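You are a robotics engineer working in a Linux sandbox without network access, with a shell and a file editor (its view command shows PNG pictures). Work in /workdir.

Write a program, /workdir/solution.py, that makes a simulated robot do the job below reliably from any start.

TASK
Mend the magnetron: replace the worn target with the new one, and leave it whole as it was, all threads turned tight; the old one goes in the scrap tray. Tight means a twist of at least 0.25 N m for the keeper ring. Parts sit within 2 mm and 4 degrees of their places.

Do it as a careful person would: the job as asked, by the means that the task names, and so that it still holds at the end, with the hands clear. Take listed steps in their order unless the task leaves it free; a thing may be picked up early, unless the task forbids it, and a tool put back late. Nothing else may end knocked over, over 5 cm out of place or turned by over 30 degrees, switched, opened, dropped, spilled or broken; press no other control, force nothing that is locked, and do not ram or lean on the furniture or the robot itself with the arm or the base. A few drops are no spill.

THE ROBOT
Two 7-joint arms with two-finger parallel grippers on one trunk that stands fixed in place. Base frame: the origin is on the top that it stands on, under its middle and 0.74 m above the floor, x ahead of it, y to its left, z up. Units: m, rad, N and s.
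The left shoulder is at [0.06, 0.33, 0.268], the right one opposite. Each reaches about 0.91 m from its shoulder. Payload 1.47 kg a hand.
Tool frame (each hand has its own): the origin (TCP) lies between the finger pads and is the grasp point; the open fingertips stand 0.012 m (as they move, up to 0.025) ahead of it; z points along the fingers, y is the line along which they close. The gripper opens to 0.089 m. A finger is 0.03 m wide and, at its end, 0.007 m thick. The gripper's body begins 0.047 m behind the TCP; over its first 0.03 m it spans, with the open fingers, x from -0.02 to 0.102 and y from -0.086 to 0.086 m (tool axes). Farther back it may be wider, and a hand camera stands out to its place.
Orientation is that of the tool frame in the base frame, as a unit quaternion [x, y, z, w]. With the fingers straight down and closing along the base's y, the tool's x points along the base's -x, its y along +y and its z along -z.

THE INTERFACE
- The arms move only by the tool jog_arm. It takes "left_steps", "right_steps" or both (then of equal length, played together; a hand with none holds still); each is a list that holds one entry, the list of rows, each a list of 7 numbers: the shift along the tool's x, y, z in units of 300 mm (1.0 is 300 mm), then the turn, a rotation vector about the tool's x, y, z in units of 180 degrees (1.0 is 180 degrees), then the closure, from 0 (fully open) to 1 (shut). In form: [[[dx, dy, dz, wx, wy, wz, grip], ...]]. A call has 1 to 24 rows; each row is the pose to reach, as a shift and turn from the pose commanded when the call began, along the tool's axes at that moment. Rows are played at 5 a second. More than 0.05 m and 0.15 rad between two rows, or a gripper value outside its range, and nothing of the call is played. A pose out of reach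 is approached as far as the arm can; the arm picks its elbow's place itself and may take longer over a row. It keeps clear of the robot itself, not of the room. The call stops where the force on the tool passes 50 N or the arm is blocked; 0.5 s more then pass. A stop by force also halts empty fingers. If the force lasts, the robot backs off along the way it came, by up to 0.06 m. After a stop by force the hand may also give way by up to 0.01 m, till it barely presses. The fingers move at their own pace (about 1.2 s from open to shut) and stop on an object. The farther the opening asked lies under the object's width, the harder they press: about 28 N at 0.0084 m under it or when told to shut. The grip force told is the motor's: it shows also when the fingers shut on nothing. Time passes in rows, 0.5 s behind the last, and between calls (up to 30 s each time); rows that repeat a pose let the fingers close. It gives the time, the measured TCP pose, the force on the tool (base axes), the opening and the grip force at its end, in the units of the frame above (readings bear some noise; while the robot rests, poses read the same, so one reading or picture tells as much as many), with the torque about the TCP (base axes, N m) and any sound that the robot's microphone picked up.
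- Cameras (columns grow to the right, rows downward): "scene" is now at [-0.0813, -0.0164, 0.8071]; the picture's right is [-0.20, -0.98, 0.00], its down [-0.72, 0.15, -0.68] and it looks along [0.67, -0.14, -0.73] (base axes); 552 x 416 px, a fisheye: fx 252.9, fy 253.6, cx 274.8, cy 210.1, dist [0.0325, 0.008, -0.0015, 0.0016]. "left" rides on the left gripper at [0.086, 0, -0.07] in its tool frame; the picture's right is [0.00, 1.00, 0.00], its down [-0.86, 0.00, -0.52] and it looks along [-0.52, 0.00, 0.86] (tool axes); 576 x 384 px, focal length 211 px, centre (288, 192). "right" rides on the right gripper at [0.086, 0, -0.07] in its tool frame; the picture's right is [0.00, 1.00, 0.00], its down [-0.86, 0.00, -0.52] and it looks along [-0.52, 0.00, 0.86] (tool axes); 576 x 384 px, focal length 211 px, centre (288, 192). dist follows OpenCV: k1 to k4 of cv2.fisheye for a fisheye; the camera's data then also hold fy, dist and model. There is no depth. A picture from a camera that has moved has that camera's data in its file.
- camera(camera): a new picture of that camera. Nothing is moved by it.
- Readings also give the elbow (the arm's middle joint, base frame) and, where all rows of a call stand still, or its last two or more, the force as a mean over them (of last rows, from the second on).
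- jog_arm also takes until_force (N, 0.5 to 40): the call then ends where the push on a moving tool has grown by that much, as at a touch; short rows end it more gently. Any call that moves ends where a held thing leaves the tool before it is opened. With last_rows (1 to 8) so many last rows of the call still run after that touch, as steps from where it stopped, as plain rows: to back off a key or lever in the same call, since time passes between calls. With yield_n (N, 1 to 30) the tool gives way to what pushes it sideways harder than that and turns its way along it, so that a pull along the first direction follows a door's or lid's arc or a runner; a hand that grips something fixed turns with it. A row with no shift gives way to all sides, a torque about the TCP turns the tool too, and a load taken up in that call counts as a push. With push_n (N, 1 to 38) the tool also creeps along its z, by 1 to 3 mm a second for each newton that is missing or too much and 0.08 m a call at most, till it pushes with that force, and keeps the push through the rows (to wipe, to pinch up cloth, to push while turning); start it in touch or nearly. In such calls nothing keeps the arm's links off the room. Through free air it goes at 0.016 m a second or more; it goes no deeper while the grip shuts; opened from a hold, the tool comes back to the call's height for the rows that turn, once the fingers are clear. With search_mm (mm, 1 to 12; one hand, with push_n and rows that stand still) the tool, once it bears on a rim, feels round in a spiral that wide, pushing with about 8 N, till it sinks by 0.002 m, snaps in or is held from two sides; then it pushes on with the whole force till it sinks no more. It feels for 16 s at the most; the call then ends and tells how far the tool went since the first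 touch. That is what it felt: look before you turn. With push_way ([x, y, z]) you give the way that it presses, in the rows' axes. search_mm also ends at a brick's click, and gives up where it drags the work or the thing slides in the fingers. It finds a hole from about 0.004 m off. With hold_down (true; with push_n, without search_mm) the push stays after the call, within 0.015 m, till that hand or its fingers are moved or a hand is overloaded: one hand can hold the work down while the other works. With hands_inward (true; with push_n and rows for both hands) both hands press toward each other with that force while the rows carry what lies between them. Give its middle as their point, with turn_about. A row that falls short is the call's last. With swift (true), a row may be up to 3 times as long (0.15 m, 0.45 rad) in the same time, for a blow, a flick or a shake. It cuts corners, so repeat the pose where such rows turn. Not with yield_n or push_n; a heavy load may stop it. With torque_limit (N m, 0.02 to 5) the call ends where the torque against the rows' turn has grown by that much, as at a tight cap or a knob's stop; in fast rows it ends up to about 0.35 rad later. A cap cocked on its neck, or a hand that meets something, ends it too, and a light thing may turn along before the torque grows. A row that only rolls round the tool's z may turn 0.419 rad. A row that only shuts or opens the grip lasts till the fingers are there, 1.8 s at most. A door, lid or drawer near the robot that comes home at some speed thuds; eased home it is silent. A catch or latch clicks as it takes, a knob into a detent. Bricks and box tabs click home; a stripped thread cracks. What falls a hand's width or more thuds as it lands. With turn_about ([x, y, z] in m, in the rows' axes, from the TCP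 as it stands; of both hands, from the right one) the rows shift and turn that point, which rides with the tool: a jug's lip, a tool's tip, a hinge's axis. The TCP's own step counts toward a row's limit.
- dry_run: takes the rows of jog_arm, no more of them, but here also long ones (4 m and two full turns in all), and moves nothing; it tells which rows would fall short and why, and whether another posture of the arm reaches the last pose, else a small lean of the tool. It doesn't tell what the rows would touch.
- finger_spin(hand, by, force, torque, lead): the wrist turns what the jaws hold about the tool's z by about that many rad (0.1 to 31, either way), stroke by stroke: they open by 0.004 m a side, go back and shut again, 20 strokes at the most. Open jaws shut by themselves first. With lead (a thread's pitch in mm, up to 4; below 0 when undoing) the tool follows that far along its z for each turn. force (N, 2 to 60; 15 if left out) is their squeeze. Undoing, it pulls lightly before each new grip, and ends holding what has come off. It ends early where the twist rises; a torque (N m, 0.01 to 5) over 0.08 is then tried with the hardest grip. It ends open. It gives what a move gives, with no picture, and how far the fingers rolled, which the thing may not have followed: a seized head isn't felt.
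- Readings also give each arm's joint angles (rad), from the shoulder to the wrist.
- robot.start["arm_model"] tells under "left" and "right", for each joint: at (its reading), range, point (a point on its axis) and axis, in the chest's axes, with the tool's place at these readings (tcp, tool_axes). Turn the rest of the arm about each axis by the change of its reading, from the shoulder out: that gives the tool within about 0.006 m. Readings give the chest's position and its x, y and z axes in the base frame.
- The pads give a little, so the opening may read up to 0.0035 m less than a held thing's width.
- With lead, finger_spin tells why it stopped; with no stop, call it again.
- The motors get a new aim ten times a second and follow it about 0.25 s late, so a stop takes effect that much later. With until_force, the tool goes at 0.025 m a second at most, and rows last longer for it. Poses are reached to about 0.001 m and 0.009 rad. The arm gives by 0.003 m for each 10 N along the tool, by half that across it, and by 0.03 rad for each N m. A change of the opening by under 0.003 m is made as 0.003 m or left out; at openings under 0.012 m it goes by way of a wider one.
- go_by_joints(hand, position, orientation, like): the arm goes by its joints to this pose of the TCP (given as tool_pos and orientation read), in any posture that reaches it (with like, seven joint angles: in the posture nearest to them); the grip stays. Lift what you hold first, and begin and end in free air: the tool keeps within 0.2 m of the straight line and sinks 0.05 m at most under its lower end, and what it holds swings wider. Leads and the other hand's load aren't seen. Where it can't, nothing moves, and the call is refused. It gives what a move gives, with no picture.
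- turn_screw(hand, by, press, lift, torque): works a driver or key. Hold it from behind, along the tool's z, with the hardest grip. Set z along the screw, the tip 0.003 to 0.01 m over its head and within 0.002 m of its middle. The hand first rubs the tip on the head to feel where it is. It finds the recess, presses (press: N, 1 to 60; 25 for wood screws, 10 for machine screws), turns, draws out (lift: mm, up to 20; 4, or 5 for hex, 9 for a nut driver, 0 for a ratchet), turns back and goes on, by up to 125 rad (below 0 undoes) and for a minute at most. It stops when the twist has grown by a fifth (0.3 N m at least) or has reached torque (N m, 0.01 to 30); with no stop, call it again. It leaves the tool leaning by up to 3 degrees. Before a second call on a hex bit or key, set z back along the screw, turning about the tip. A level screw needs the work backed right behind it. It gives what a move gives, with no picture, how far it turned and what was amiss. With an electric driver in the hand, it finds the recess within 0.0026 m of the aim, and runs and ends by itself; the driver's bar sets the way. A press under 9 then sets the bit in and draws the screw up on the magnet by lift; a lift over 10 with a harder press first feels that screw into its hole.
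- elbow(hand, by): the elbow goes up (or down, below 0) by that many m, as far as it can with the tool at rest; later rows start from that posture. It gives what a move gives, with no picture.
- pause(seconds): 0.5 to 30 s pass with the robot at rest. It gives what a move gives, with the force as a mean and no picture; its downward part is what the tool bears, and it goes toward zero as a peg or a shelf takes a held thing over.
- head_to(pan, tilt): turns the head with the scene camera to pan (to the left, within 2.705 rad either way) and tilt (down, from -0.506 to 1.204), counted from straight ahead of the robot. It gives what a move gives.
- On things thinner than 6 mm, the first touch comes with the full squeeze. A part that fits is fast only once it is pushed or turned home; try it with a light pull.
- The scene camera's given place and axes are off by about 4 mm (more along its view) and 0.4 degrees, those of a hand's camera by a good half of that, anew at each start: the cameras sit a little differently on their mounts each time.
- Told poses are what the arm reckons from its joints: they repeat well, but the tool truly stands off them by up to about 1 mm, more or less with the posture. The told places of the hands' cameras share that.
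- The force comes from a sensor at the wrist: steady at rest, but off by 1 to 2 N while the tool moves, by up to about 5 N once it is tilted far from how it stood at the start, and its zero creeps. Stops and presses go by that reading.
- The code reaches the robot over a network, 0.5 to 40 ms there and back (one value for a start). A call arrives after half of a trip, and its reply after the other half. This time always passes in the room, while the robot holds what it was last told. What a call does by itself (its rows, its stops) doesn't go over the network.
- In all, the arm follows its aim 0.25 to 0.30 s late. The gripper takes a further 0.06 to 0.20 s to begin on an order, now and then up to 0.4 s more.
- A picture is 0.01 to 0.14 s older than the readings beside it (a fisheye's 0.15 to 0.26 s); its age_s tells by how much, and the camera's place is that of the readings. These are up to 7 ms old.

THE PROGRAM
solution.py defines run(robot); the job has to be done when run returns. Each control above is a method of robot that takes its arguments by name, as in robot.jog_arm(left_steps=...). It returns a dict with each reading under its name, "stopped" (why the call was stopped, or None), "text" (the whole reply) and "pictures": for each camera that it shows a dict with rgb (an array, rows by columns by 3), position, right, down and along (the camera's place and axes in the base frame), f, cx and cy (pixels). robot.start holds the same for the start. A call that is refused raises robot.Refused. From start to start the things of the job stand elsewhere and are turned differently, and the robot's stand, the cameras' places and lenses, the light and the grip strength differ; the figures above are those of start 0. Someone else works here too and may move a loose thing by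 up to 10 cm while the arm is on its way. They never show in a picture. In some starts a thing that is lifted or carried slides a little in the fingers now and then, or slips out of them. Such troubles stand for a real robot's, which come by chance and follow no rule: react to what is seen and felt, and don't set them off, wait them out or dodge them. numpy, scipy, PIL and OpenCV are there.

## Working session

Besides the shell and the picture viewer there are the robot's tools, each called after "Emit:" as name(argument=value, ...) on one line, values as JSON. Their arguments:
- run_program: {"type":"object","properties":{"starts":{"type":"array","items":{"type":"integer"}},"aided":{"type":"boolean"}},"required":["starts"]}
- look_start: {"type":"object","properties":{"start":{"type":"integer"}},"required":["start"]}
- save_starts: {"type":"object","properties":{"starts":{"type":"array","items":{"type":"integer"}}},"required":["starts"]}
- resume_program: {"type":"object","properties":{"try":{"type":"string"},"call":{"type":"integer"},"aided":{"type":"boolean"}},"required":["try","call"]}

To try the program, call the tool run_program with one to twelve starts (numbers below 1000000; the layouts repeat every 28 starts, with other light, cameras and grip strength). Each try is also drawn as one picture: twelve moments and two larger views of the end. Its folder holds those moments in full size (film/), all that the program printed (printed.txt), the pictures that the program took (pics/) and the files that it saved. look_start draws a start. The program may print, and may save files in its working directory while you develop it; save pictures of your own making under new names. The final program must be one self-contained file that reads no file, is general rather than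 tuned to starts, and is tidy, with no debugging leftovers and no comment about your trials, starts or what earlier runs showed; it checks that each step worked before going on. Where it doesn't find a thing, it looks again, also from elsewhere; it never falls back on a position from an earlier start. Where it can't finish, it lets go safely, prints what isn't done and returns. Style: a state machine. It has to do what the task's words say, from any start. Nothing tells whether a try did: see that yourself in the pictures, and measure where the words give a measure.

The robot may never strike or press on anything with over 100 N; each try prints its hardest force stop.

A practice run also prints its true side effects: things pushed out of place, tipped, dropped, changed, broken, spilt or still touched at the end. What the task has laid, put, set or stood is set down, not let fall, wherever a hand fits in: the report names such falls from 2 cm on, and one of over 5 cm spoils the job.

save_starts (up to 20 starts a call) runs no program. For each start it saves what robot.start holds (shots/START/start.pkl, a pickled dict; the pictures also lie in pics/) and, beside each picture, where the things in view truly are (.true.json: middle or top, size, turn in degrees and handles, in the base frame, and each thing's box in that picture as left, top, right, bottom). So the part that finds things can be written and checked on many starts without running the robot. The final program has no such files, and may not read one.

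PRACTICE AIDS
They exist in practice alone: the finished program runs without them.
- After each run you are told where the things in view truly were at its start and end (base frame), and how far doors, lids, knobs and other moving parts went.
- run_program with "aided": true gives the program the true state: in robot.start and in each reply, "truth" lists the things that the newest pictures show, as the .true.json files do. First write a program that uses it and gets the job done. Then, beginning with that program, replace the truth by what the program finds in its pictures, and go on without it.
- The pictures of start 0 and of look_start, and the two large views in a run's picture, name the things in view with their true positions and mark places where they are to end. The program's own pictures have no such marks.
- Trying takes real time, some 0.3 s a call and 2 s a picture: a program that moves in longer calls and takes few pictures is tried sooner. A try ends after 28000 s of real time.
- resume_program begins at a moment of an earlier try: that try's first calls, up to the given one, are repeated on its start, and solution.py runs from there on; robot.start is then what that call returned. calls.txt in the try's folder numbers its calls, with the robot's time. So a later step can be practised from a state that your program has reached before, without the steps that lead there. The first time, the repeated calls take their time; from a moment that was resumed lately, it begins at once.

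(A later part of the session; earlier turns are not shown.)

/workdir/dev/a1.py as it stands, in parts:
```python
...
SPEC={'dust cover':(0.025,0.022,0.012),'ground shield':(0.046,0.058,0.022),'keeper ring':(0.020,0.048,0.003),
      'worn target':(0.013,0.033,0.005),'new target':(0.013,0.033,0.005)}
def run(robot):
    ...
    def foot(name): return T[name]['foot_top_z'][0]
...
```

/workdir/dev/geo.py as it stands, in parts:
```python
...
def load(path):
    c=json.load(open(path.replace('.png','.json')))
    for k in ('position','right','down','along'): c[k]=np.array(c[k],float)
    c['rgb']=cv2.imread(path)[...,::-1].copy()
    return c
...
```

View /workdir/v/a.png

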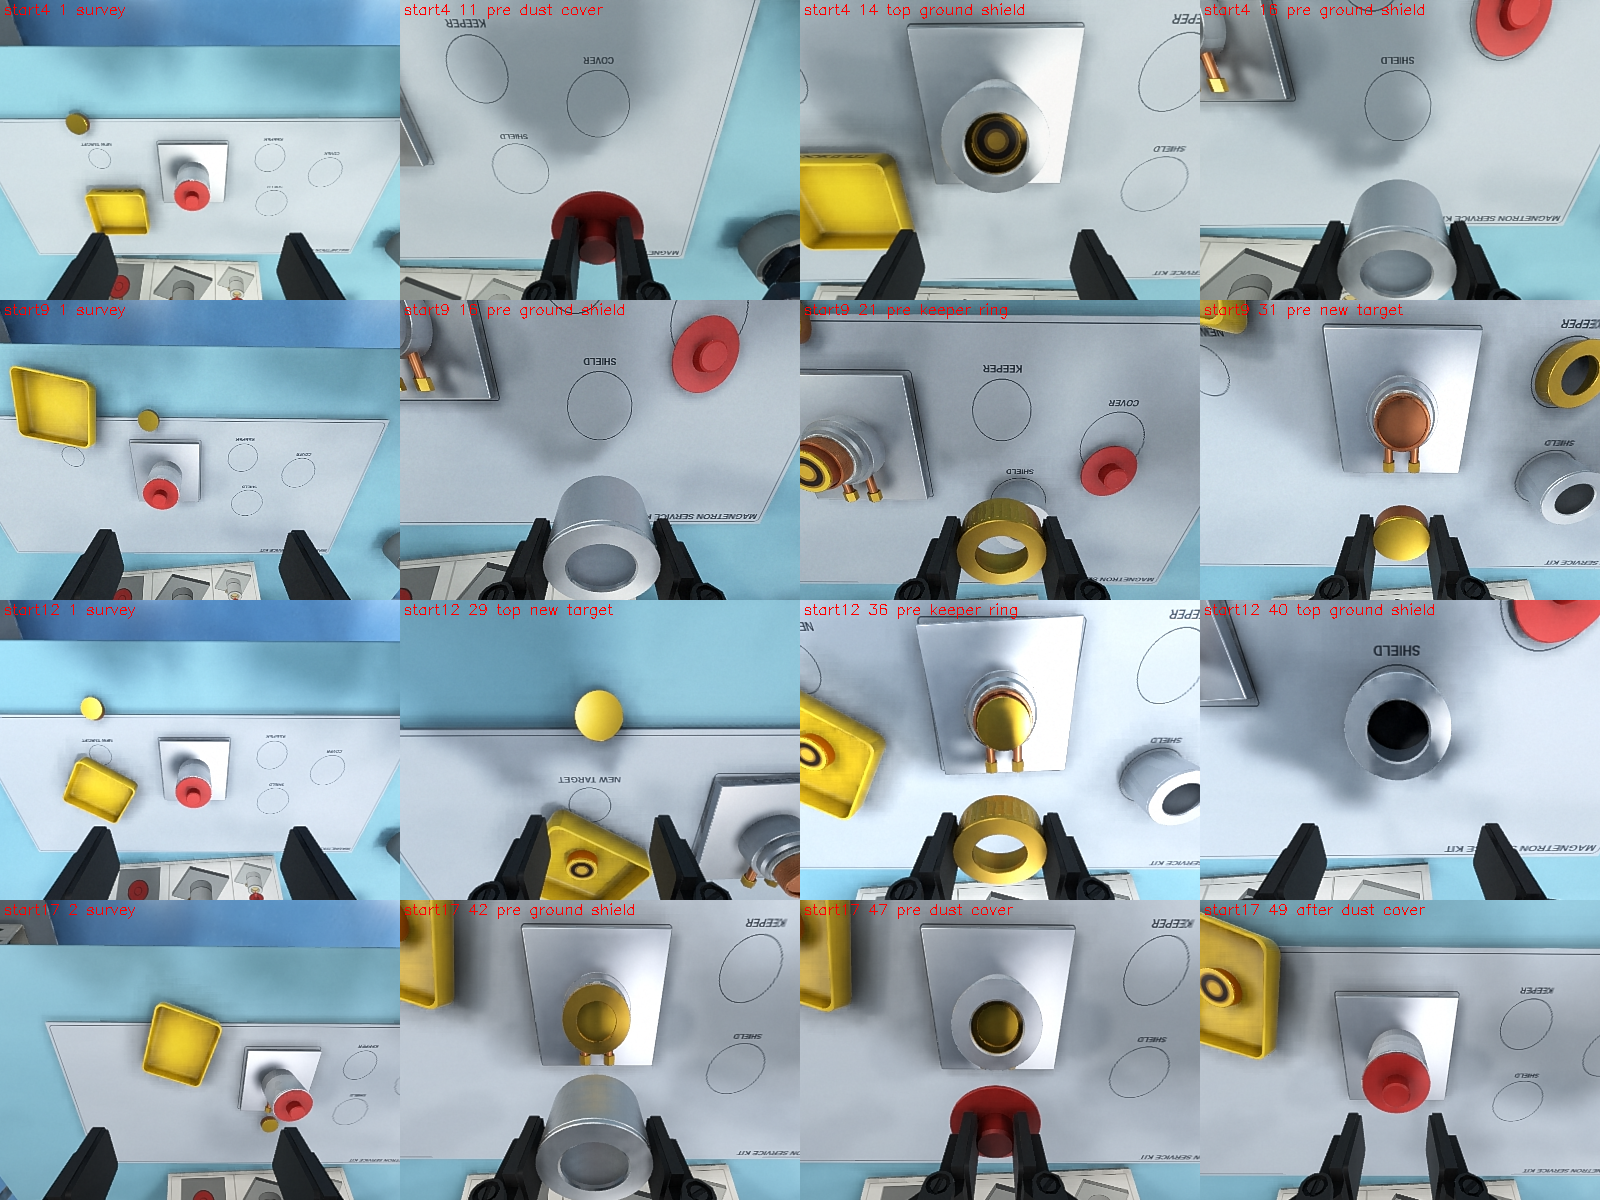

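```bash
cd /workdir; grep -E "cover|search|new target" runs/019_start9/printed.txt | cut -c1-150; python - <<'E'
import pickle,json,glob
for k in (11,12,13,14,16,21):
    tag,p,R,w,c,T=pickle.load(open(f'runs/019_start9/k{k:02d}.pkl','rb'))
    print(k,tag,p,[t['centre'] for t in T if t['name']=='dust cover'])
print()
for s in range(28):
    T={}
    for f in glob.glob(f'shots/{s}/**/*.true.json',recursive=True):
        J=json.load(open(f))
        for t in (J if isinstance(J,list) else J.get('things',J.get('truth'))): T[t['name']]=t
    g=lambda n:(T[n].get('centre'),T[n]['yaw'],T[n].get('tilt')) if n in T else None
    print(s,g('magnetron')[0][0] if g('magnetron') else None,g('new target'),g('scrap tray'))
E
```

```text
   10 grip dust cover dust cover rel [  0.1   0.  -24.2] tilt 0 w 0.022 Fz 0.1 t 34.1
   11 pre dust cover dust cover rel [ -0.6   0.3 -24.2] tilt 0 w 0.022 Fz 0.0 t 40.2
   12 hover dust cover dust cover rel [ -1.3  26.7 -34.3] tilt 0 w 0.0 Fz 7.1 t 42.5
  touch dust cover -4.1 [-0.2 -0.2  0.6] [0.4 0.8] [-0.658 -0.581  1.365  2.822  0.962  0.709  1.408]
   13 after dust cover dust cover rel [ -0.9  25.9 -70.4] tilt 0 w 0.038 Fz 0.2 t 47.5
   30 grip new target new target rel [ -0.2   0.3 -22.8] tilt 0 w 0.0328 Fz 0.0 t 206.2
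   31 pre new target new target rel [ -0.3   0.1 -23.2] tilt 0 w 0.0328 Fz -0.9 t 211.6
   32 hover new target new target rel [ -0.2   0.9 -23.6] tilt 0 w 0.0324 Fz -0.6 t 213.5
  touch new target 1.9 [-0.1 -0.9 -1. ] [-0.1  0. ] [-1.752 -0.962  1.766  1.939  1.038  1.208  1.18 ]
  search 0.4 [-0.7 -0.8] hand): it sank and bears again, or is held from two side
   33 after new target new target rel [ -0.6   0.8 -73.4] tilt 0 w 0.0488 Fz 0.1 t 221.6
  search 0.0 [-0.1 -1.2] hand): it sank and bears again, or is held from two side
   46 grip dust cover dust cover rel [ -0.1  -0.1 -24.1] tilt 0 w 0.022 Fz 0.2 t 401.2
   47 pre dust cover dust cover rel [  0.    0.7 -24.6] tilt 0 w 0.022 Fz -0.1 t 407.0
   48 hover dust cover dust cover rel [  0.1   1.  -24.5] tilt 0 w 0.022 Fz 0.0 t 408.8
  touch dust cover -0.1 [-0.9 -0.5  0.7] [ 0.8 -0.4] [-1.733 -0.972  1.7    1.915  1.026  1.278  1.185]
   49 after dust cover dust cover rel [ -0.2  -0.6 -74.5] tilt 0 w 0.0376 Fz 0.0 t 413.3
END new target [0.559, -0.19, 0.07] 123.0 0
END dust cover [0.56, -0.19, 0.095] -24.0 0
11 pre dust cover [ 0.3096 -0.1403  0.1622] [[0.309, -0.14, 0.138]]
12 hover dust cover [ 0.3103 -0.1907  0.0553] [[0.309, -0.164, 0.021]]
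13 after dust cover [ 0.3099 -0.1889  0.0914] [[0.309, -0.163, 0.021]]
14 top ground shield [ 0.5602 -0.1398  0.1276] [[0.309, -0.163, 0.021]]
16 pre ground shield [ 0.4005 -0.0714  0.1596] [[0.309, -0.163, 0.021]]
21 pre keeper ring [ 0.4207 -0.1701  0.1409] [[0.309, -0.163, 0.021]]

0 0.51 ([0.754, -0.232, 0.015], 1.0, 0) ([0.66, -0.11, 0.022], 0.0, 0)
1 0.51 ([0.561, -0.293, 0.014], -175.0, 31) None
2 0.51 ([0.708, -0.282, 0.015], -167.0, 0) ([0.708, -0.141, 0.022], -55.0, 0)
3 0.51 ([0.69, -0.298, 0.012], 140.0, 22) ([0.66, -0.11, 0.022], 0.0, 0)
4 0.51 ([0.697, -0.284, 0.015], 57.0, 0) ([0.66, -0.11, 0.022], 0.0, 0)
5 0.56 ([0.75, -0.272, 0.015], 114.0, 0) None
6 0.51 ([0.633, -0.271, 0.015], -149.0, 0) ([0.665, -0.161, 0.022], 19.0, 0)
7 0.51 ([0.609, -0.211, 0.015], 112.0, 0) ([0.66, -0.11, 0.022], 0.0, 0)
8 0.51 ([0.671, -0.272, 0.015], 102.0, 0) ([0.66, -0.11, 0.022], 0.0, 0)
9 0.56 ([0.583, -0.287, 0.015], 119.0, 0) None
10 0.51 ([0.713, -0.256, 0.015], 4.0, 0) ([0.754, -0.155, 0.022], 76.0, 0)
11 0.51 ([0.713, -0.217, 0.015], 150.0, 0) ([0.66, -0.11, 0.022], 0.0, 0)
12 0.51 ([0.671, -0.299, 0.012], 152.0, 21) ([0.69, -0.151, 0.022], 147.0, 0)
13 0.51 ([0.682, -0.286, 0.015], 106.0, 0) ([0.66, -0.11, 0.022], 0.0, 0)
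14 0.51 ([0.73, -0.3, 0.011], 43.0, 20) ([0.645, -0.124, 0.022], 178.0, 0)
15 0.51 ([0.658, -0.259, 0.015], -92.0, 0) ([0.654, -0.13, 0.022], -159.0, 0)
16 0.56 ([0.674, -0.263, 0.015], 90.0, 0) ([0.71, -0.11, 0.022], 0.0, 0)
17 0.56 ([0.557, -0.094, 0.015], 73.0, 0) None
18 0.56 ([0.677, -0.271, 0.015], 151.0, 0) None
19 0.51 ([0.756, -0.158, 0.015], 51.0, 0) ([0.677, -0.299, 0.021], -5.0, 7)
20 0.56 ([0.758, -0.257, 0.015], 148.0, 0) None
21 0.56 ([0.672, -0.299, 0.012], -176.0, 20) None
22 0.51 ([0.669, -0.244, 0.015], 105.0, 0) None
23 0.51 ([0.763, -0.227, 0.015], -125.0, 0) ([0.66, -0.11, 0.022], 0.0, 0)
24 0.51 ([0.621, -0.231, 0.015], -112.0, 0) ([0.66, -0.11, 0.022], 0.0, 0)
25 0.56 ([0.759, -0.281, 0.015], -176.0, 0) ([0.732, -0.154, 0.022], -84.0, 0)
26 0.51 ([0.766, -0.183, 0.015], 157.0, 0) ([0.659, -0.184, 0.022], 92.0, 0)
27 0.51 ([0.523, -0.294, 0.014], -99.0, 31) ([0.658, -0.272, 0.022], -162.0, 0)
```

```bash
cd /workdir; cat > dev/data.py <<'E'
import pickle,glob,numpy as np
def shots(run):
    out={}
    for f in sorted(glob.glob(f'/workdir/runs/{run}/k*.pkl')):
        tag,p,R,w,c,T=pickle.load(open(f,'rb'))
        out[int(f.split('/k')[-1][:-4])]=dict(tag=tag,p=p,R=R,w=w,c=c,T={t['name']:t for t in T})
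    return out
E
python - <<'E'
import sys; sys.path.insert(0,'dev')
from data import *
import cv2
S=shots('019_start17')
for k in (1,4,5,8,14,30,40):
    s=S[k]; c=s['c']; print(k,np.round(s['R'].T@(np.array(c['position'])-s['p']),4),np.round(s['R'].T@c['along'],4),np.round(s['R'].T@c['right'],4),c['age_s'],type(c['position']))
print(S[1]['T']['dust cover'],S[1]['T']['magnetron'],S[1]['T']['scrap'])
ims=[]
for k,box in [(4,(218,60,358,200)),(10,(218,170,358,310)),(15,(218,170,358,310)),(20,(218,170,358,310)),(25,(218,170,358,310)),(14,(218,60,358,200)),(19,(218,60,358,200)),(24,(218,60,358,200)),(31,(218,50,358,190)),(36,(218,50,358,190)),(31,(218,170,358,310)),(32,(218,150,358,290))]:
    im=S[k]['c']['rgb'][box[1]:box[3],box[0]:box[2],::-1]; ims.append(cv2.resize(im,None,fx=3,fy=3,interpolation=cv2.INTER_CUBIC))
cv2.imwrite('v/a.png',np.vstack([np.hstack(ims[i:i+4]) for i in (0,4,8)]))
E
```

```text
1 [ 0.0856  0.0004 -0.0705] [-0.5165 -0.0018  0.8563] [3.0e-04 1.0e+00 2.3e-03] 0.039 <class 'numpy.ndarray'>
4 [ 0.0858  0.0011 -0.0702] [-0.5165 -0.0011  0.8563] [-7.e-04  1.e+00  8.e-04] 0.03 <class 'numpy.ndarray'>
5 [ 0.0862  0.0004 -0.0706] [-0.5177 -0.0028  0.8555] [-0.0015  1.0001  0.0022] 0.024 <class 'numpy.ndarray'>
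8 [ 0.0857 -0.0004 -0.0704] [-5.179e-01  3.000e-04  8.555e-01] [8.e-04 1.e+00 2.e-04] 0.04 <class 'numpy.ndarray'>
14 [ 0.0853  0.0008 -0.0702] [-0.5175 -0.0012  0.8556] [-2.e-03  1.e+00  3.e-04] 0.026 <class 'numpy.ndarray'>
30 [ 0.0855  0.0006 -0.0706] [-0.5152 -0.0009  0.857 ] [1.0e-04 1.0e+00 1.1e-03] 0.048 <class 'numpy.ndarray'>
40 [ 0.085   0.0008 -0.0707] [-0.5156 -0.0024  0.8569] [-0.0012  1.      0.0021] 0.049 <class 'numpy.ndarray'>
{'name': 'dust cover', 'centre': [0.56, -0.19, 0.095], 'size': [0.056, 0.056, 0.025], 'yaw': 0.0, 'tilt': 0, 'foot_top_z': [0.082, 0.107]} {'name': 'magnetron', 'centre': [0.56, -0.19, 0.038], 'size': [0.12, 0.12, 0.06], 'yaw': 0.0, 'tilt': 0, 'foot_top_z': [0.008, 0.068]} {'name': 'scrap', 'top': [0.728, -0.256, 0.012], 'size': [0.104, 0.094], 'yaw': 71.0}
```

View /workdir/v/a.png

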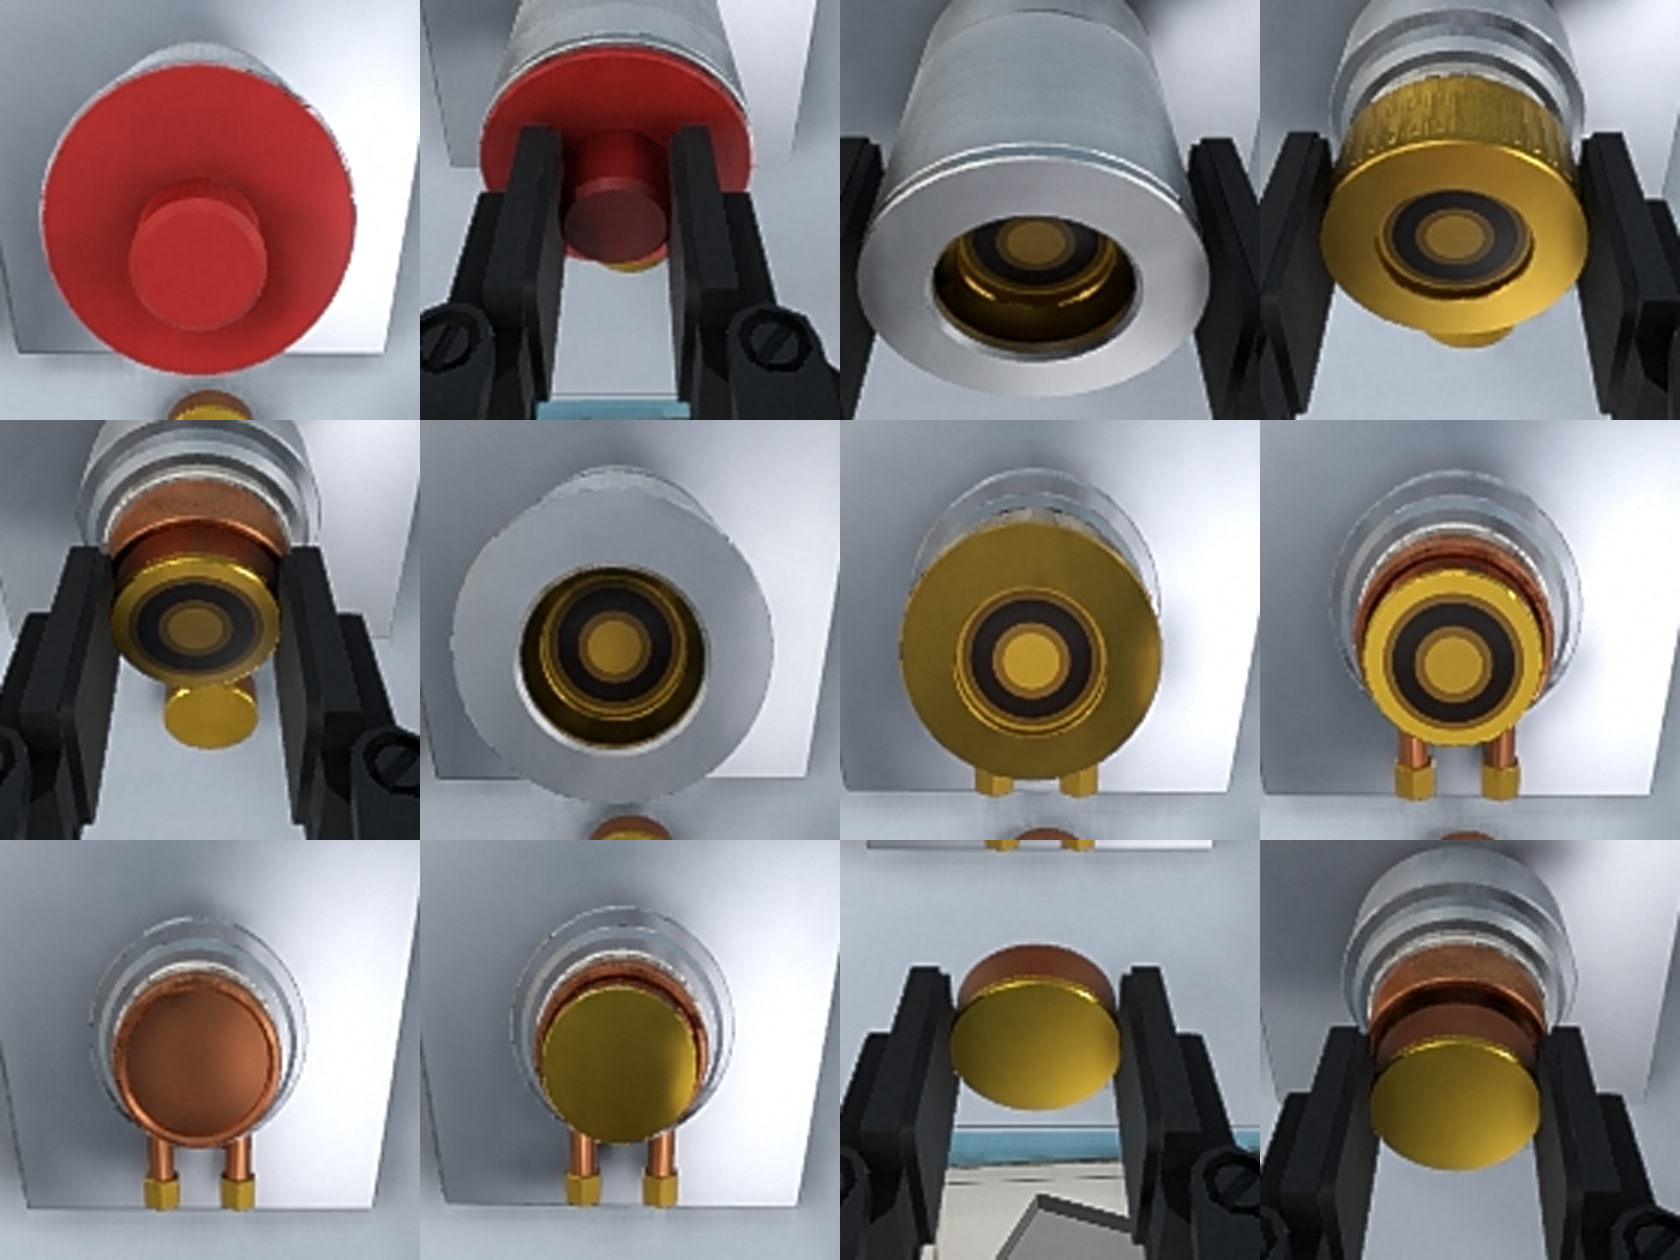

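```bash
cd /workdir; python - <<'E'
import sys; sys.path.insert(0,'dev')
from data import *
from scipy.spatial.transform import Rotation as Rot
np.set_printoptions(precision=2,suppress=True,linewidth=150)
al=np.array([-0.517,0,0.856]); al/=np.linalg.norm(al); A0=np.stack([[0,1,0],np.cross(al,[0,1,0]),al],1)
for run in ('019_start17','019_start1'):
  S=shots(run)
  for k in list(range(1,16))+[19,24,29,30,34,40]:
    s=S[k]; c=s['c']; A=np.stack([c['right'],c['down'],c['along']],1)
    d=c['position']-s['p']-s['R']@[0.0857,0,-0.0705]
    w=Rot.from_matrix(A@(s['R']@A0).T).as_rotvec()
    print(k,s['tag'][:12].ljust(12),s['p'].round(3),'d world',d*1e3,'rot world',w*1e3)
E
head -c 600 runs/019_start17/pics/$(ls runs/019_start17/pics | grep json | sed -n 5p)
```

```text
1 survey       [ 0.5  -0.28  0.3 ] d world [-0.44  0.1   0.02] rot world [-0.6  -2.32  0.3 ]
2 survey       [ 0.7  -0.28  0.27] d world [-0.54  0.6  -0.52] rot world [ 0.39  0.04 -0.71]
3 calib        [ 0.56 -0.14  0.2 ] d world [-0.47  0.6  -0.2 ] rot world [0.5  0.83 0.39]
4 calib        [ 0.56 -0.14  0.13] d world [-1.1 -0.1 -0.3] rot world [-0.58 -0.83 -0.74]
5 calib        [ 0.59 -0.17  0.13] d world [-0.65  0.15  0.14] rot world [-1.56 -1.9  -1.54]
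6 calib        [ 0.51 -0.16  0.14] d world [-0.41  0.32 -0.18] rot world [ 0.27 -0.75  0.12]
7 calib        [ 0.55 -0.2   0.14] d world [-0.56  0.54 -0.13] rot world [-1.17 -3.06  0.65]
8 calib        [ 0.56 -0.23  0.15] d world [-0.37  0.   -0.12] rot world [-1.05  0.22  0.86]
9 top dust cov [ 0.56 -0.14  0.15] d world [-0.51  0.4  -0.38] rot world [ 0.56 -0.41  1.47]
10 grip dust co [ 0.56 -0.19  0.12] d world [-0.41  0.2   0.02] rot world [ 0.2  -1.15  0.75]
11 pre dust cov [ 0.31 -0.14  0.16] d world [-0.64  0.1   0.21] rot world [-0.43 -1.64  1.56]
12 hover dust c [ 0.31 -0.19  0.05] d world [-0.66  0.1  -0.06] rot world [-1.44 -0.8  -1.06]
13 after dust c [ 0.31 -0.19  0.1 ] d world [-0.64  0.1   0.04] rot world [-1.67 -1.    1.23]
14 top ground s [ 0.56 -0.14  0.13] d world [-0.82  0.4  -0.25] rot world [ 0.66 -0.26 -1.97]
15 grip ground  [ 0.56 -0.19  0.09] d world [-0.5   0.2  -0.26] rot world [ 0.53 -0.04  0.07]
19 top keeper r [ 0.56 -0.14  0.12] d world [-0.64  0.5  -0.24] rot world [-0.6  -2.34 -0.2 ]
24 top worn tar [ 0.56 -0.14  0.12] d world [-0.74  0.2  -0.18] rot world [-0.25 -1.6  -1.16]
29 top new targ [ 0.56 -0.04  0.1 ] d world [-0.33  0.2  -0.32] rot world [-0.62 -2.22  0.71]
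30 grip new tar [ 0.56 -0.09  0.04] d world [-0.56  0.2   0.14] rot world [-2.04 -1.11  0.12]
34 top keeper r [ 0.42 -0.17  0.1 ] d world [-0.68  0.2   0.12] rot world [ 0.33 -1.7  -0.87]
40 top ground s [ 0.4  -0.07  0.1 ] d world [-0.84  0.7   0.24] rot world [-1.66 -2.03 -1.28]
1 survey       [ 0.5  -0.28  0.3 ] d world [0.5 0.7 0. ] rot world [ 1.89 -0.83  0.72]
2 survey       [ 0.7  -0.28  0.27] d world [ 0.42  0.8  -0.7 ] rot world [1.26 1.39 0.55]
3 calib        [ 0.51 -0.14  0.2 ] d world [0.78 0.2  0.08] rot world [3.02 2.23 0.63]
4 calib        [ 0.51 -0.14  0.13] d world [0.66 0.3  0.1 ] rot world [1.52 1.51 0.66]
5 calib        [ 0.54 -0.18  0.14] d world [ 0.43  0.81 -0.04] rot world [2.15 1.56 0.94]
6 calib        [ 0.46 -0.16  0.14] d world [ 0.68  0.51 -0.13] rot world [2.08 0.85 0.94]
7 calib        [ 0.5  -0.2   0.14] d world [0.39 0.72 0.02] rot world [0.63 0.74 0.15]
8 calib        [ 0.51 -0.23  0.15] d world [ 0.45  0.81 -0.34] rot world [-0.65  1.47 -1.2 ]
9 top dust cov [ 0.51 -0.14  0.15] d world [0.6  0.5  0.02] rot world [0.25 1.29 0.82]
10 grip dust co [ 0.51 -0.19  0.12] d world [ 0.7   0.8  -0.21] rot world [1.61 1.39 1.2 ]
11 pre dust cov [ 0.26 -0.14  0.16] d world [0.7  0.6  0.43] rot world [-0.05  1.77  1.57]
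12 hover dust c [ 0.26 -0.19  0.05] d world [ 0.6  0.5 -0.3] rot world [2.06 0.22 0.75]
13 after dust c [ 0.26 -0.19  0.09] d world [ 0.7   0.4  -0.08] rot world [2.33 1.04 1.17]
14 top ground s [ 0.51 -0.14  0.13] d world [ 0.5   0.6  -0.18] rot world [ 2.39  0.15 -0.15]
15 grip ground  [ 0.51 -0.19  0.09] d world [0.4  0.5  0.22] rot world [ 1.78  1.93 -0.27]
19 top keeper r [ 0.51 -0.14  0.12] d world [0.3  0.5  0.02] rot world [ 1.36 -0.08  0.72]
24 top worn tar [ 0.51 -0.14  0.12] d world [ 0.31  0.4  -0.36] rot world [0.58 1.51 0.15]
29 top new targ [ 0.56 -0.24  0.1 ] d world [ 0.81  0.9  -0.14] rot world [0.06 1.67 1.5 ]
30 grip new tar [ 0.56 -0.29  0.03] d world [0.88 0.5  0.12] rot world [1.46 2.2  1.34]
34 top keeper r [ 0.37 -0.17  0.1 ] d world [ 0.3   0.2  -0.48] rot world [2.31 0.09 0.3 ]
40 top ground s [ 0.35 -0.07  0.1 ] d world [ 0.66  0.6  -0.16] rot world [-0.81  1.8  -1.64]
{"position": [0.6995, -0.3665, 0.3421], "right": [-1.0, -0.0021, -0.0042], "down": [-0.004, 0.8565, 0.5161], "along": [0.0025, 0.5161, -0.8565], "f": 210.8, "cx": 288.0, "cy": 192.0, "age_s": 0.035}
```

```bash
cd /workdir; cat > dev/vis0.py <<'E'
import cv2, numpy as np
from dataclasses import dataclass, replace
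from scipy.spatial.transform import Rotation
UP=np.array([0.,0.,1.])
def unit(v): return v/np.linalg.norm(v,axis=-1,keepdims=True)
def turn(rotvec): return Rotation.from_rotvec(rotvec).as_matrix()
def across(axis):
    first=unit(np.cross([0.,1.,0.] if abs(axis[1])<0.9 else UP,axis))
    return np.array([first,np.cross(axis,first)])
def tip_length(opening):
    swing=0.035465-(0.0889-opening)/2
    return np.sqrt(0.055**2-swing**2)-0.030

class View:
    def __init__(s,picture,tcp,axes,opening):
        s.rgb=picture['rgb']; s.f=picture['f']; s.centre=np.array([picture['cx'],picture['cy']])-0.5
        s.told=np.array(picture['position'],float)
        s.told_axes=Rotation.from_matrix(np.array([picture['right'],picture['down'],picture['along']]).T).as_matrix()
        s.tcp,s.tool=tcp,axes
        s.mount(np.zeros(6),np.zeros(3))
        im=cv2.GaussianBlur(np.sqrt(s.rgb.astype(np.float32)+10)*16,(0,0),0.6)
        s.gx=cv2.Scharr(im,-1,1,0,scale=1/32); s.gy=cv2.Scharr(im,-1,0,1,scale=1/32)
        s.free=np.ones(s.rgb.shape[:2],np.uint8); s.free[345:]=0
        for side in (-1,1):
            pts=[[x,side*(opening/2+y),z] for x in (-0.016,0.016) for y,z in ((-0.0005,tip_length(opening)+0.002),(0.012,tip_length(opening)+0.002),(-0.0005,-0.047),(0.05,-0.047))]
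            uv=s.project(tcp+np.array(pts)@axes.T)
            cv2.fillConvexPoly(s.free,cv2.convexHull(np.round(uv).astype(np.int32)),0)
    def mount(s,m,bias):
        s.eye=s.told-bias+s.told_axes@m[:3]; s.axes=s.told_axes@turn(m[3:])
    def project(s,P):
        q=(P-s.eye)@s.axes
        return s.centre+s.f*q[...,:2]/np.maximum(q[...,2:],1e-3)
    def sample(s,img,uv):
        uv=uv.astype(np.float32)
        return cv2.remap(img,uv[...,0],uv[...,1],cv2.INTER_LINEAR)

def outline(circles,walls,feet,axis,eye,n=48):
    a=np.linspace(0,2*np.pi,n,endpoint=False); radial=np.stack([np.cos(a),np.sin(a)],1)@across(axis)
    P,T,V,I=[],[],[],[]
    for i,(r,z,facing,rim) in enumerate(circles):
        p=feet[:,None]+z*axis+r*radial; sight=eye-p
        face=facing*(sight@axis)>0; side=(sight*radial).sum(-1)>0
        P.append(p); T.append(np.broadcast_to(np.cross(axis,radial),p.shape)); V.append({0:face,1:face|side,2:face^side}[rim]); I+=[i]*n
    for r,z0,z1 in walls:
        sight=eye-feet; lat=sight-np.outer(sight@axis,axis); dist=np.linalg.norm(lat,axis=1,keepdims=True)+1e-9
        c=np.minimum(r/dist,1)
        for sg in (-1,1):
            u=(c*lat+sg*np.sqrt(1-c*c)*np.cross(axis,lat))/dist
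            zs=np.linspace(z0,z1,int((z1-z0)/0.004)+3)[1:-1]
            p=(feet+r*u)[:,None]+zs[:,None]*axis
            P.append(p); T.append(np.broadcast_to(axis,p.shape)); V.append(np.broadcast_to(c<0.6,p.shape[:2])); I+=[-1]*len(zs)
    return np.concatenate(P,1),np.concatenate(T,1),np.concatenate(V,1),np.array(I)

def edges(view,P,T,reach):
    uv=view.project(P); t=unit(view.project(P+1e-4*T)-uv); nrm=t[:,::-1]*[1,-1]
    steps=np.arange(-reach,reach+0.01,0.5); line=uv[:,None]+steps[:,None]*nrm[:,None]
    gx,gy=view.sample(view.gx,line),view.sample(view.gy,line)
    st=np.linalg.norm(gx*nrm[:,:1,None]+gy*nrm[:,1:,None],axis=2); tot=np.sqrt((gx**2+gy**2).sum(2))
    peak=(st[:,1:-1]>=st[:,:-2])&(st[:,1:-1]>st[:,2:])&(st[:,1:-1]>0.85*tot[:,1:-1])&(st[:,1:-1]>2.5)
    k=np.argmax(peak*np.sqrt(st[:,1:-1])*np.exp(-0.5*(steps[1:-1]/(0.6*reach))**2),1)+1; i=np.arange(len(k))
    lo,mid,hi=st[i,k-1],st[i,k],st[i,k+1]
    off=steps[k]+0.25*(lo-hi)/np.minimum(lo-2*mid+hi,-1e-6)
    seen=view.sample(view.free,uv[:,None])[:,0]>0
    return uv+off[:,None]*nrm,nrm,peak.any(1)&seen,seen,mid
E
cat > dev/t1.py <<'E'
import sys; sys.path.insert(0,'dev')
from vis0 import *; from data import *
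from scipy.optimize import least_squares
np.set_printoptions(precision=2,suppress=True,linewidth=170)
def views(S,ks): return [View(S[k]['c'],S[k]['p'],S[k]['R'],S[k]['w']) for k in ks]
def calib(S,verbose=True):
    V=views(S,range(3,10)); M=np.array(S[3]['T']['dust cover']['centre']); M[2]=0.082
    A=np.concatenate([np.hstack([np.eye(3),v.tool]) for v in V]); b=np.concatenate([v.told-v.tcp-v.tool@[0.0857,0,-0.0705] for v in V])
    bias=np.linalg.solve(A.T@A+1e-2*np.eye(6),A.T@b)[:3]
    x=np.zeros(10); x[8]=0; 
    for reach in (10,8,5,3,2,2):
        circ=[(0.028+x[8],0.009+x[9],1,2),(0.028+x[8],0.006,-1,2)]
        obs=[]
        for v in V:
            v.mount(x[:6],bias); foot=M+[x[6],x[7],0]
            P,T,vis,I=outline(circ,[],foot[None],UP,v.eye,96); P,T,I=P[0][vis[0]],T[0][vis[0]],I[vis[0]]
            e,n,ok,seen,st=edges(v,P,T,reach); rad=P-foot; rad[:,2]=0
            obs.append((P[ok],unit(rad)[ok],I[ok]==0,e[ok],n[ok]))
        x0=x.copy()
        def res(x):
            r=[]
            for v,(P,rad,top,e,n) in zip(V,obs):
                v.mount(x[:6],bias); d=x-x0
                r.append(((v.project(P+[d[6],d[7],0]+rad*d[8]+top[:,None]*UP*d[9])-e)*n).sum(1))
            return np.concatenate(r+[0.5*x/np.array([.003,.003,.003,.005,.005,.005,1,1,SR,SZ])])
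        o=least_squares(res,x,loss='soft_l1',f_scale=0.3,x_scale=1e-3); x=o.x
    if verbose: print('bias',bias*1e3,'mount',x[:6]*1e3,'M',x[6:8]*1e3,'dr,dz',x[8:]*1e3,'rms',np.std(o.fun).round(3),len(o.fun))
    return x[:6],bias,M+[x[6],x[7],0]
SR=SZ=1e-6
if __name__=='__main__':
  for SR,SZ in ((1e-6,1e-6),(0.003,0.003)):
    for s in (1,4,9,12,17,19): calib(shots(f'019_start{s}'))
E
python dev/t1.py
```

```text
bias [0.53 0.59 0.07] mount [ 0.6   1.64  0.21  0.7  -0.9  -2.6 ] M [ 0.1  -0.01] dr,dz [-0. -0.] rms 0.364 680
bias [-0.13  0.73 -0.12] mount [ 0.47 -0.45  0.25  5.1   8.19 -7.16] M [-0.62  0.56] dr,dz [-0. -0.] rms 0.517 676
bias [-0.84  0.08 -0.04] mount [ -1.22   0.58  -2.31   4.98   3.67 -15.23] M [ 0.39 -0.69] dr,dz [-0. -0.] rms 0.378 678
bias [ 0.73 -0.28 -0.03] mount [ 0.84  1.64  1.51 -5.94 -6.88  2.99] M [-0.11 -0.04] dr,dz [-0. -0.] rms 0.408 672
bias [-0.58  0.28  0.04] mount [ 2.04  2.56 -3.65  8.78  6.73 -9.27] M [-0.14 -0.45] dr,dz [-0. -0.] rms 0.419 677
bias [-0.23 -0.65 -0.1 ] mount [ 0.66  0.67 -1.12  1.39  3.12  0.3 ] M [ 0.21 -0.09] dr,dz [-0. -0.] rms 0.453 672
bias [0.53 0.59 0.07] mount [ 0.59  1.21  1.91  2.4  -1.11 -1.46] M [0.08 0.04] dr,dz [-0.17 -1.09] rms 0.33 680
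bias [-0.13  0.73 -0.12] mount [ 0.33 -0.91  2.53  7.85  8.84 -5.86] M [-0.65  0.63] dr,dz [-0.24 -1.38] rms 0.449 676
bias [-0.84  0.08 -0.04] mount [ -1.3    0.12  -0.74   6.42   4.07 -14.75] M [ 0.37 -0.63] dr,dz [-0.1  -1.22] rms 0.343 677
bias [ 0.73 -0.28 -0.03] mount [ 0.85  1.32  3.37 -4.13 -7.1   3.33] M [-0.13  0.06] dr,dz [-0.3 -0.7] rms 0.342 672
bias [-0.58  0.28  0.04] mount [ 1.93  1.97 -2.29  9.81  7.38 -9.23] M [-0.14 -0.41] dr,dz [ 0.02 -1.6 ] rms 0.391 676
bias [-0.23 -0.65 -0.1 ] mount [ 0.53 -0.06  1.6   3.5   3.54  1.95] M [0.17 0.02] dr,dz [-0.3  -1.65] rms 0.342 674
```

```bash
cd /workdir; cat > dev/t2.py <<'E'
import sys; sys.path.insert(0,'dev')
from t1 import *
import t1
import matplotlib
E
python -c "import matplotlib" 2>&1 | tail -1
cat > dev/t2.py <<'E'
import sys; sys.path.insert(0,'dev')
from t1 import *
# radial profile (ortho at top face) of each part in near-vertical views, to read off radii
S=shots('019_start17'); m,b,M=calib(S)
rows=[]
for k,z,name in [(4,0.091,'cover'),(14,0.088,'shield'),(19,0.080,'ring'),(24,0.077,'worn'),(31,0.068,'seat'),(36,0.077,'new')]:
    v=views(S,[k])[0]; v.mount(m,b)
    a=np.linspace(0,2*np.pi,260); r=np.arange(0,0.034,0.00005)
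    P=np.stack([M[0]+np.outer(np.cos(a),r),M[1]+np.outer(np.sin(a),r),np.full((len(a),len(r)),z)],-1)
    im=np.ascontiguousarray(v.sample(v.rgb,v.project(P))[...,::-1])
    for q in range(0,34): cv2.line(im,(q*20,0),(q*20,12 if q%5==0 else 5),(0,255,0),1)
    cv2.putText(im,name,(3,30),0,0.6,(255,255,255),1); rows.append(im)
cv2.imwrite('v/a.png',np.vstack([np.hstack(rows[i:i+2]) for i in (0,2,4)]))
E
python dev/t2.py
```

```text
ModuleNotFoundError: No module named 'matplotlib'
bias [-0.58  0.28  0.04] mount [ 2.04  2.56 -3.65  8.78  6.73 -9.27] M [-0.14 -0.45] dr,dz [-0. -0.] rms 0.419 677
```

View /workdir/v/a.png

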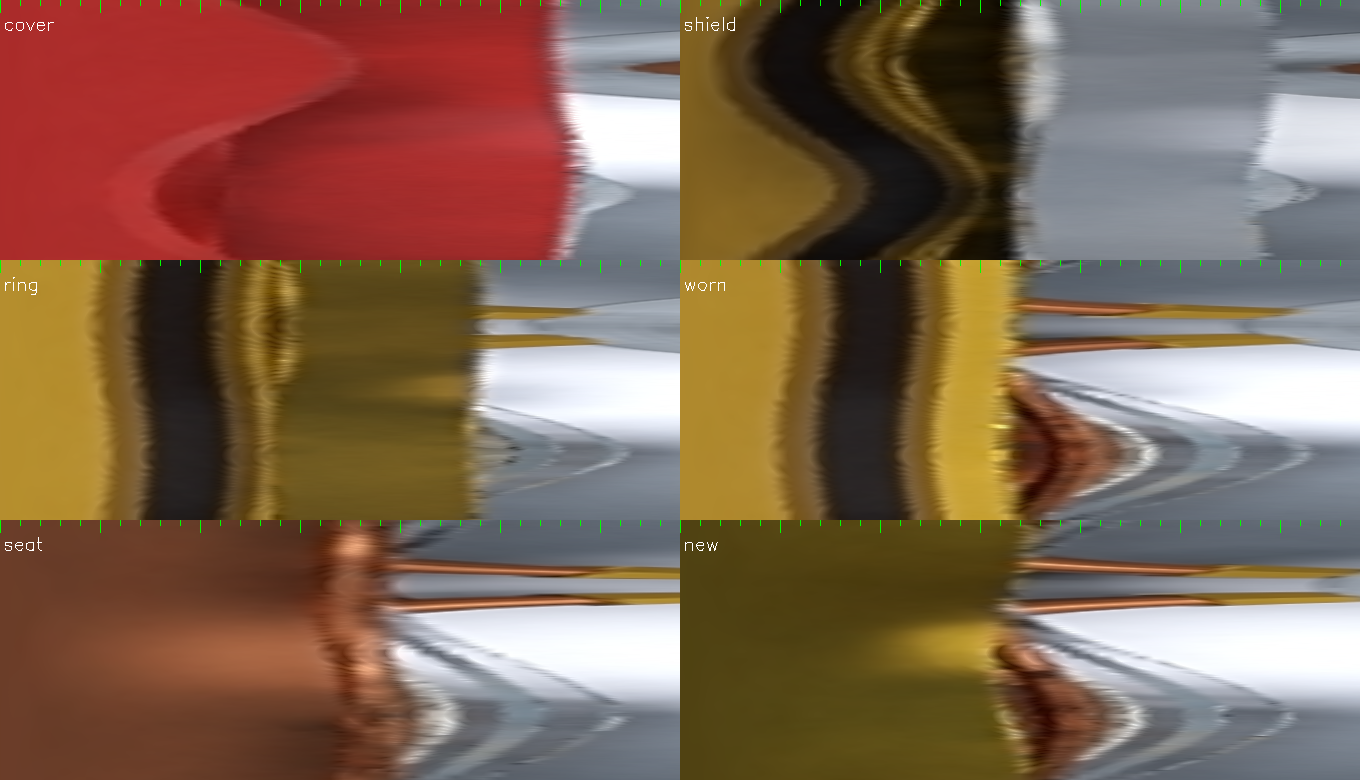

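```bash
cd /workdir; sed -i 's/circ=\[(0.028+x\[8\],0.009+x\[9\],1,2),(0.028+x\[8\],0.006,-1,2)\]/circ=[(0.0278+x[8],0.0077+x[9],1,2),(0.0278+x[8],0.006,-1,2)]/' dev/t1.py
cat > dev/t3.py <<'E'
import sys; sys.path.insert(0,'dev')
from t1 import *
C={'dust cover':(0.082,[(0.0278,0.0077,1,2),(0.0278,0.006,-1,2),(0.011,0.0245,1,1)]),
 'ground shield':(0.042,[(0.029,0.0448,1,2),(0.029,0.0455,1,3),(0.0168,0.045,1,0),(0.018,0.046,1,0),(0.029,0.0,-1,2)]),
 'keeper ring':(0.060,[(0.0238,0.0192,1,2),(0.0236,0.0195,1,3),(0.0143,0.020,1,0),(0.0238,0.0005,-1,2)]),
 'worn target':(0.064,[(0.0164,0.0125,1,2),(0.0164,0.0105,1,3),(0.0072,0.013,1,0),(0.0112,0.013,1,0)]),
 'new target':(0.064,[(0.0164,0.0125,1,2),(0.0164,0.0105,1,3)]),
 'seat':(0.064,[(0.0195,0.004,1,2),(0.0195,0.004,1,3),(0.0168,0.004,1,0)])}
K={'dust cover':[9,10,49],'ground shield':[14,15,44,47,48],'keeper ring':[19,20,38,39,42],'worn target':[24,25],'new target':[33,36],'seat':[31]}
VV={n:[] for n in C}
for s in (1,4,9,12,17,19):
    S=shots(f'019_start{s}'); m,b,M=calib(S)
    for n in C:
        for k in K[n]:
            if k in S and 'lost' not in S[k]['tag'] and (k<20 or s in (9,17)):
                v=views(S,[k])[0]; v.mount(m,b); VV[n].append((v,M))
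for n,(z0,cs) in C.items():
  for (r,z,f,rim) in cs:
    for reach in (3,2,2):
        obs=[]; tot=0
        for v,M in VV[n]:
            foot=np.array([M[0],M[1],z0])
            P,T,vis,I=outline([(r,z,f,min(rim,2))],[],foot[None],UP,v.eye,96); vis=vis[0]
            if rim==3: vis=~vis
            if vis.sum()<2: continue
            P,T=P[0][vis],T[0][vis]
            e,nn,ok,seen,st=edges(v,P,T,reach); rad=P-foot; rad[:,2]=0; tot+=seen.sum()
            obs.append((v,P[ok],unit(rad)[ok],e[ok],nn[ok]))
        res=lambda d: np.concatenate([((v.project(P+rad*d[0]+UP*d[1])-e)*nn).sum(1) for v,P,rad,e,nn in obs]+[d/0.0005])
        o=least_squares(res,[0,0],loss='cauchy',f_scale=0.4,x_scale=1e-3); r+=o.x[0]; z+=o.x[1]
    print(n,(f,rim),'r %.4f z %.4f'%(r,z),'mad',np.median(abs(o.fun)).round(2),'n',len(o.fun),'of',tot)
E
python dev/t3.py
```

```text
bias [0.53 0.59 0.07] mount [ 0.59  1.13  2.2   2.65 -1.17 -1.27] M [0.07 0.05] dr,dz [0. 0.] rms 0.333 680
bias [-0.13  0.73 -0.12] mount [ 0.36 -0.89  2.28  7.51  8.67 -5.91] M [-0.65  0.62] dr,dz [-0. -0.] rms 0.448 676
bias [-0.84  0.08 -0.04] mount [ -1.29   0.09  -0.24   7.1    4.   -14.45] M [ 0.35 -0.6 ] dr,dz [0. 0.] rms 0.351 678
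bias [ 0.73 -0.28 -0.03] mount [ 0.84  1.16  3.54 -3.77 -6.96  3.23] M [-0.13  0.04] dr,dz [-0.  0.] rms 0.351 671
bias [-0.58  0.28  0.04] mount [ 1.87  1.99 -1.62 10.39  7.77 -9.44] M [-0.16 -0.37] dr,dz [0. 0.] rms 0.398 676
bias [-0.23 -0.65 -0.1 ] mount [0.56 0.04 0.88 2.56 3.51 1.39] M [ 0.18 -0.02] dr,dz [-0. -0.] rms 0.351 674
dust cover (1, 2) r 0.0278 z 0.0076 mad 0.21 n 647 of 653
dust cover (-1, 2) r 0.0277 z 0.0047 mad 0.29 n 392 of 400
dust cover (1, 1) r 0.0110 z 0.0231 mad 0.34 n 1071 of 1130
ground shield (1, 2) r 0.0288 z 0.0453 mad 0.38 n 849 of 996
ground shield (1, 3) r 0.0288 z 0.0454 mad 0.54 n 422 of 437
ground shield (1, 0) r 0.0167 z 0.0446 mad 0.46 n 1439 of 1662
ground shield (1, 0) r 0.0177 z 0.0460 mad 0.55 n 1143 of 1655
ground shield (-1, 2) r 0.0294 z 0.0011 mad 0.58 n 483 of 509
keeper ring (1, 2) r 0.0236 z 0.0188 mad 0.42 n 813 of 852
keeper ring (1, 3) r 0.0235 z 0.0188 mad 0.51 n 388 of 411
keeper ring (1, 0) r 0.0138 z 0.0191 mad 0.52 n 1280 of 1344
keeper ring (-1, 2) r 0.0234 z -0.0013 mad 0.52 n 387 of 436
worn target (1, 2) r 0.0166 z 0.0113 mad 0.43 n 187 of 197
worn target (1, 3) r 0.0163 z 0.0117 mad 0.4 n 136 of 135
worn target (1, 0) r 0.0071 z 0.0129 mad 0.37 n 357 of 384
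worn target (1, 0) r 0.0112 z 0.0130 mad 0.35 n 357 of 384
new target (1, 2) r 0.0170 z 0.0107 mad 0.42 n 201 of 235
new target (1, 3) r 0.0171 z 0.0123 mad 0.44 n 150 of 149
seat (1, 2) r 0.0198 z 0.0017 mad 0.48 n 119 of 131
seat (1, 3) r 0.0194 z 0.0042 mad 0.33 n 54 of 61
seat (1, 0) r 0.0168 z 0.0018 mad 0.39 n 182 of 192
```

```bash
cd /workdir; cat > dev/t4.py <<'E'
import sys; sys.path.insert(0,'dev')
from t1 import *
for s in (4,17,9):
    S=shots(f'019_start{s}'); m,b,M=calib(S)
    for k in [1,2,3,4,5,6,7,8,9,10]:
        v=views(S,[k])[0]; v.mount(m,b); d=np.zeros(3)
        for reach in (3,2,2):
            P,T,vis,I=outline([(0.0278,0.0077,1,2),(0.0278,0.006,-1,2)],[],(M+d)[None],UP,v.eye,96); P,T=P[0][vis[0]],T[0][vis[0]]
            e,n,ok,seen,st=edges(v,P,T,reach)
            o=least_squares(lambda x:((v.project(P[ok]+x)-e[ok])*n[ok]).sum(1),np.zeros(3),loss='soft_l1',f_scale=0.3,x_scale=1e-3); d+=o.x
        c=M+0.007*UP
        print(k,'d',d*1e3,'px',v.project(c+d)-v.project(c),'at',v.project(c).round(),'rms',o.fun.std().round(2))
E
python dev/t4.py
```

```text
bias [-0.13  0.73 -0.12] mount [ 0.36 -0.89  2.28  7.51  8.67 -5.91] M [-0.65  0.62] dr,dz [-0. -0.] rms 0.448 676
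1 d [-1.54  0.08 -3.02] px [ 1.03 -0.97] at [279. 197.] rms 0.27
2 d [-4.02  0.25 -4.34] px [ 1.08 -1.56] at [416. 209.] rms 0.17
3 d [-0.01  0.21 -0.25] px [0.02 0.2 ] at [286. 115.] rms 0.36
4 d [0.13 0.62 0.02] px [-0.25  1.14] at [285. 145.] rms 0.51
5 d [ 0.21 -0.   -0.46] px [-0.16 -0.06] at [286. 172.] rms 0.19
6 d [ 0.1  -0.21  0.14] px [ 0.28 -0.29] at [283. 123.] rms 0.3
7 d [-0.06 -0.25 -0.15] px [0.28 0.11] at [284. 201.] rms 0.33
8 d [-0.25  0.09 -0.35] px [-0.4  -0.32] at [285. 148.] rms 0.21
9 d [-0.04  0.04 -0.02] px [0.06 0.06] at [285. 137.] rms 0.42
10 d [ 0.05 -1.16  1.18] px [-0.08 -0.17] at [286. 231.] rms 0.37
bias [-0.58  0.28  0.04] mount [ 1.87  1.99 -1.62 10.39  7.77 -9.44] M [-0.16 -0.37] dr,dz [0. 0.] rms 0.398 676
1 d [ 0.49  1.05 -3.67] px [ 0.13 -0.64] at [246. 195.] rms 0.26
2 d [-3.31  1.71 -6.57] px [ 0.28 -1.54] at [380. 208.] rms 0.16
3 d [-0.03 -0.    0.18] px [0.04 0.04] at [285. 115.] rms 0.2
4 d [-0.37 -0.38  0.14] px [ 0.68 -0.6 ] at [283. 139.] rms 0.3
5 d [ 0.12 -0.14  0.55] px [-0.31  0.43] at [282. 170.] rms 0.21
6 d [-0.05  0.14  0.1 ] px [-0.19  0.24] at [284. 120.] rms 0.21
7 d [ 0.39  0.15 -0.05] px [ 0.12 -0.56] at [282. 198.] rms 0.26
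8 d [-0.08 -0.1  -0.2 ] px [-0.12  0.05] at [282. 147.] rms 0.19
9 d [-0.02 -0.05  0.31] px [0.02 0.05] at [283. 132.] rms 0.3
10 d [-0.54 -1.35  1.67] px [0.83 0.04] at [283. 224.] rms 0.38
bias [-0.84  0.08 -0.04] mount [ -1.29   0.09  -0.24   7.1    4.   -14.45] M [ 0.35 -0.6 ] dr,dz [0. 0.] rms 0.351 678
1 d [-0.17  0.55 -2.47] px [ 0.38 -0.52] at [248. 195.] rms 0.22
2 d [-2.23 -0.1  -3.99] px [ 0.48 -1.61] at [384. 208.] rms 0.17
3 d [0.01 0.02 0.04] px [-0.01  0.04] at [288. 118.] rms 0.3
4 d [-0.06  0.03 -0.01] px [0.11 0.05] at [289. 140.] rms 0.46
5 d [ 0.25 -0.12 -0.51] px [-0.37 -0.13] at [288. 172.] rms 0.19
6 d [-0.05  0.07  0.09] px [-0.08  0.17] at [292. 120.] rms 0.24
7 d [0.25 0.11 0.32] px [ 0.06 -0.08] at [289. 199.] rms 0.28
8 d [0.11 0.16 0.34] px [ 0.18 -0.05] at [290. 149.] rms 0.22
9 d [-0.01 -0.05  0.12] px [ 0.02 -0.03] at [288. 132.] rms 0.35
10 d [-0.54 -1.31  0.9 ] px [ 0.92 -0.68] at [288. 227.] rms 0.37
```

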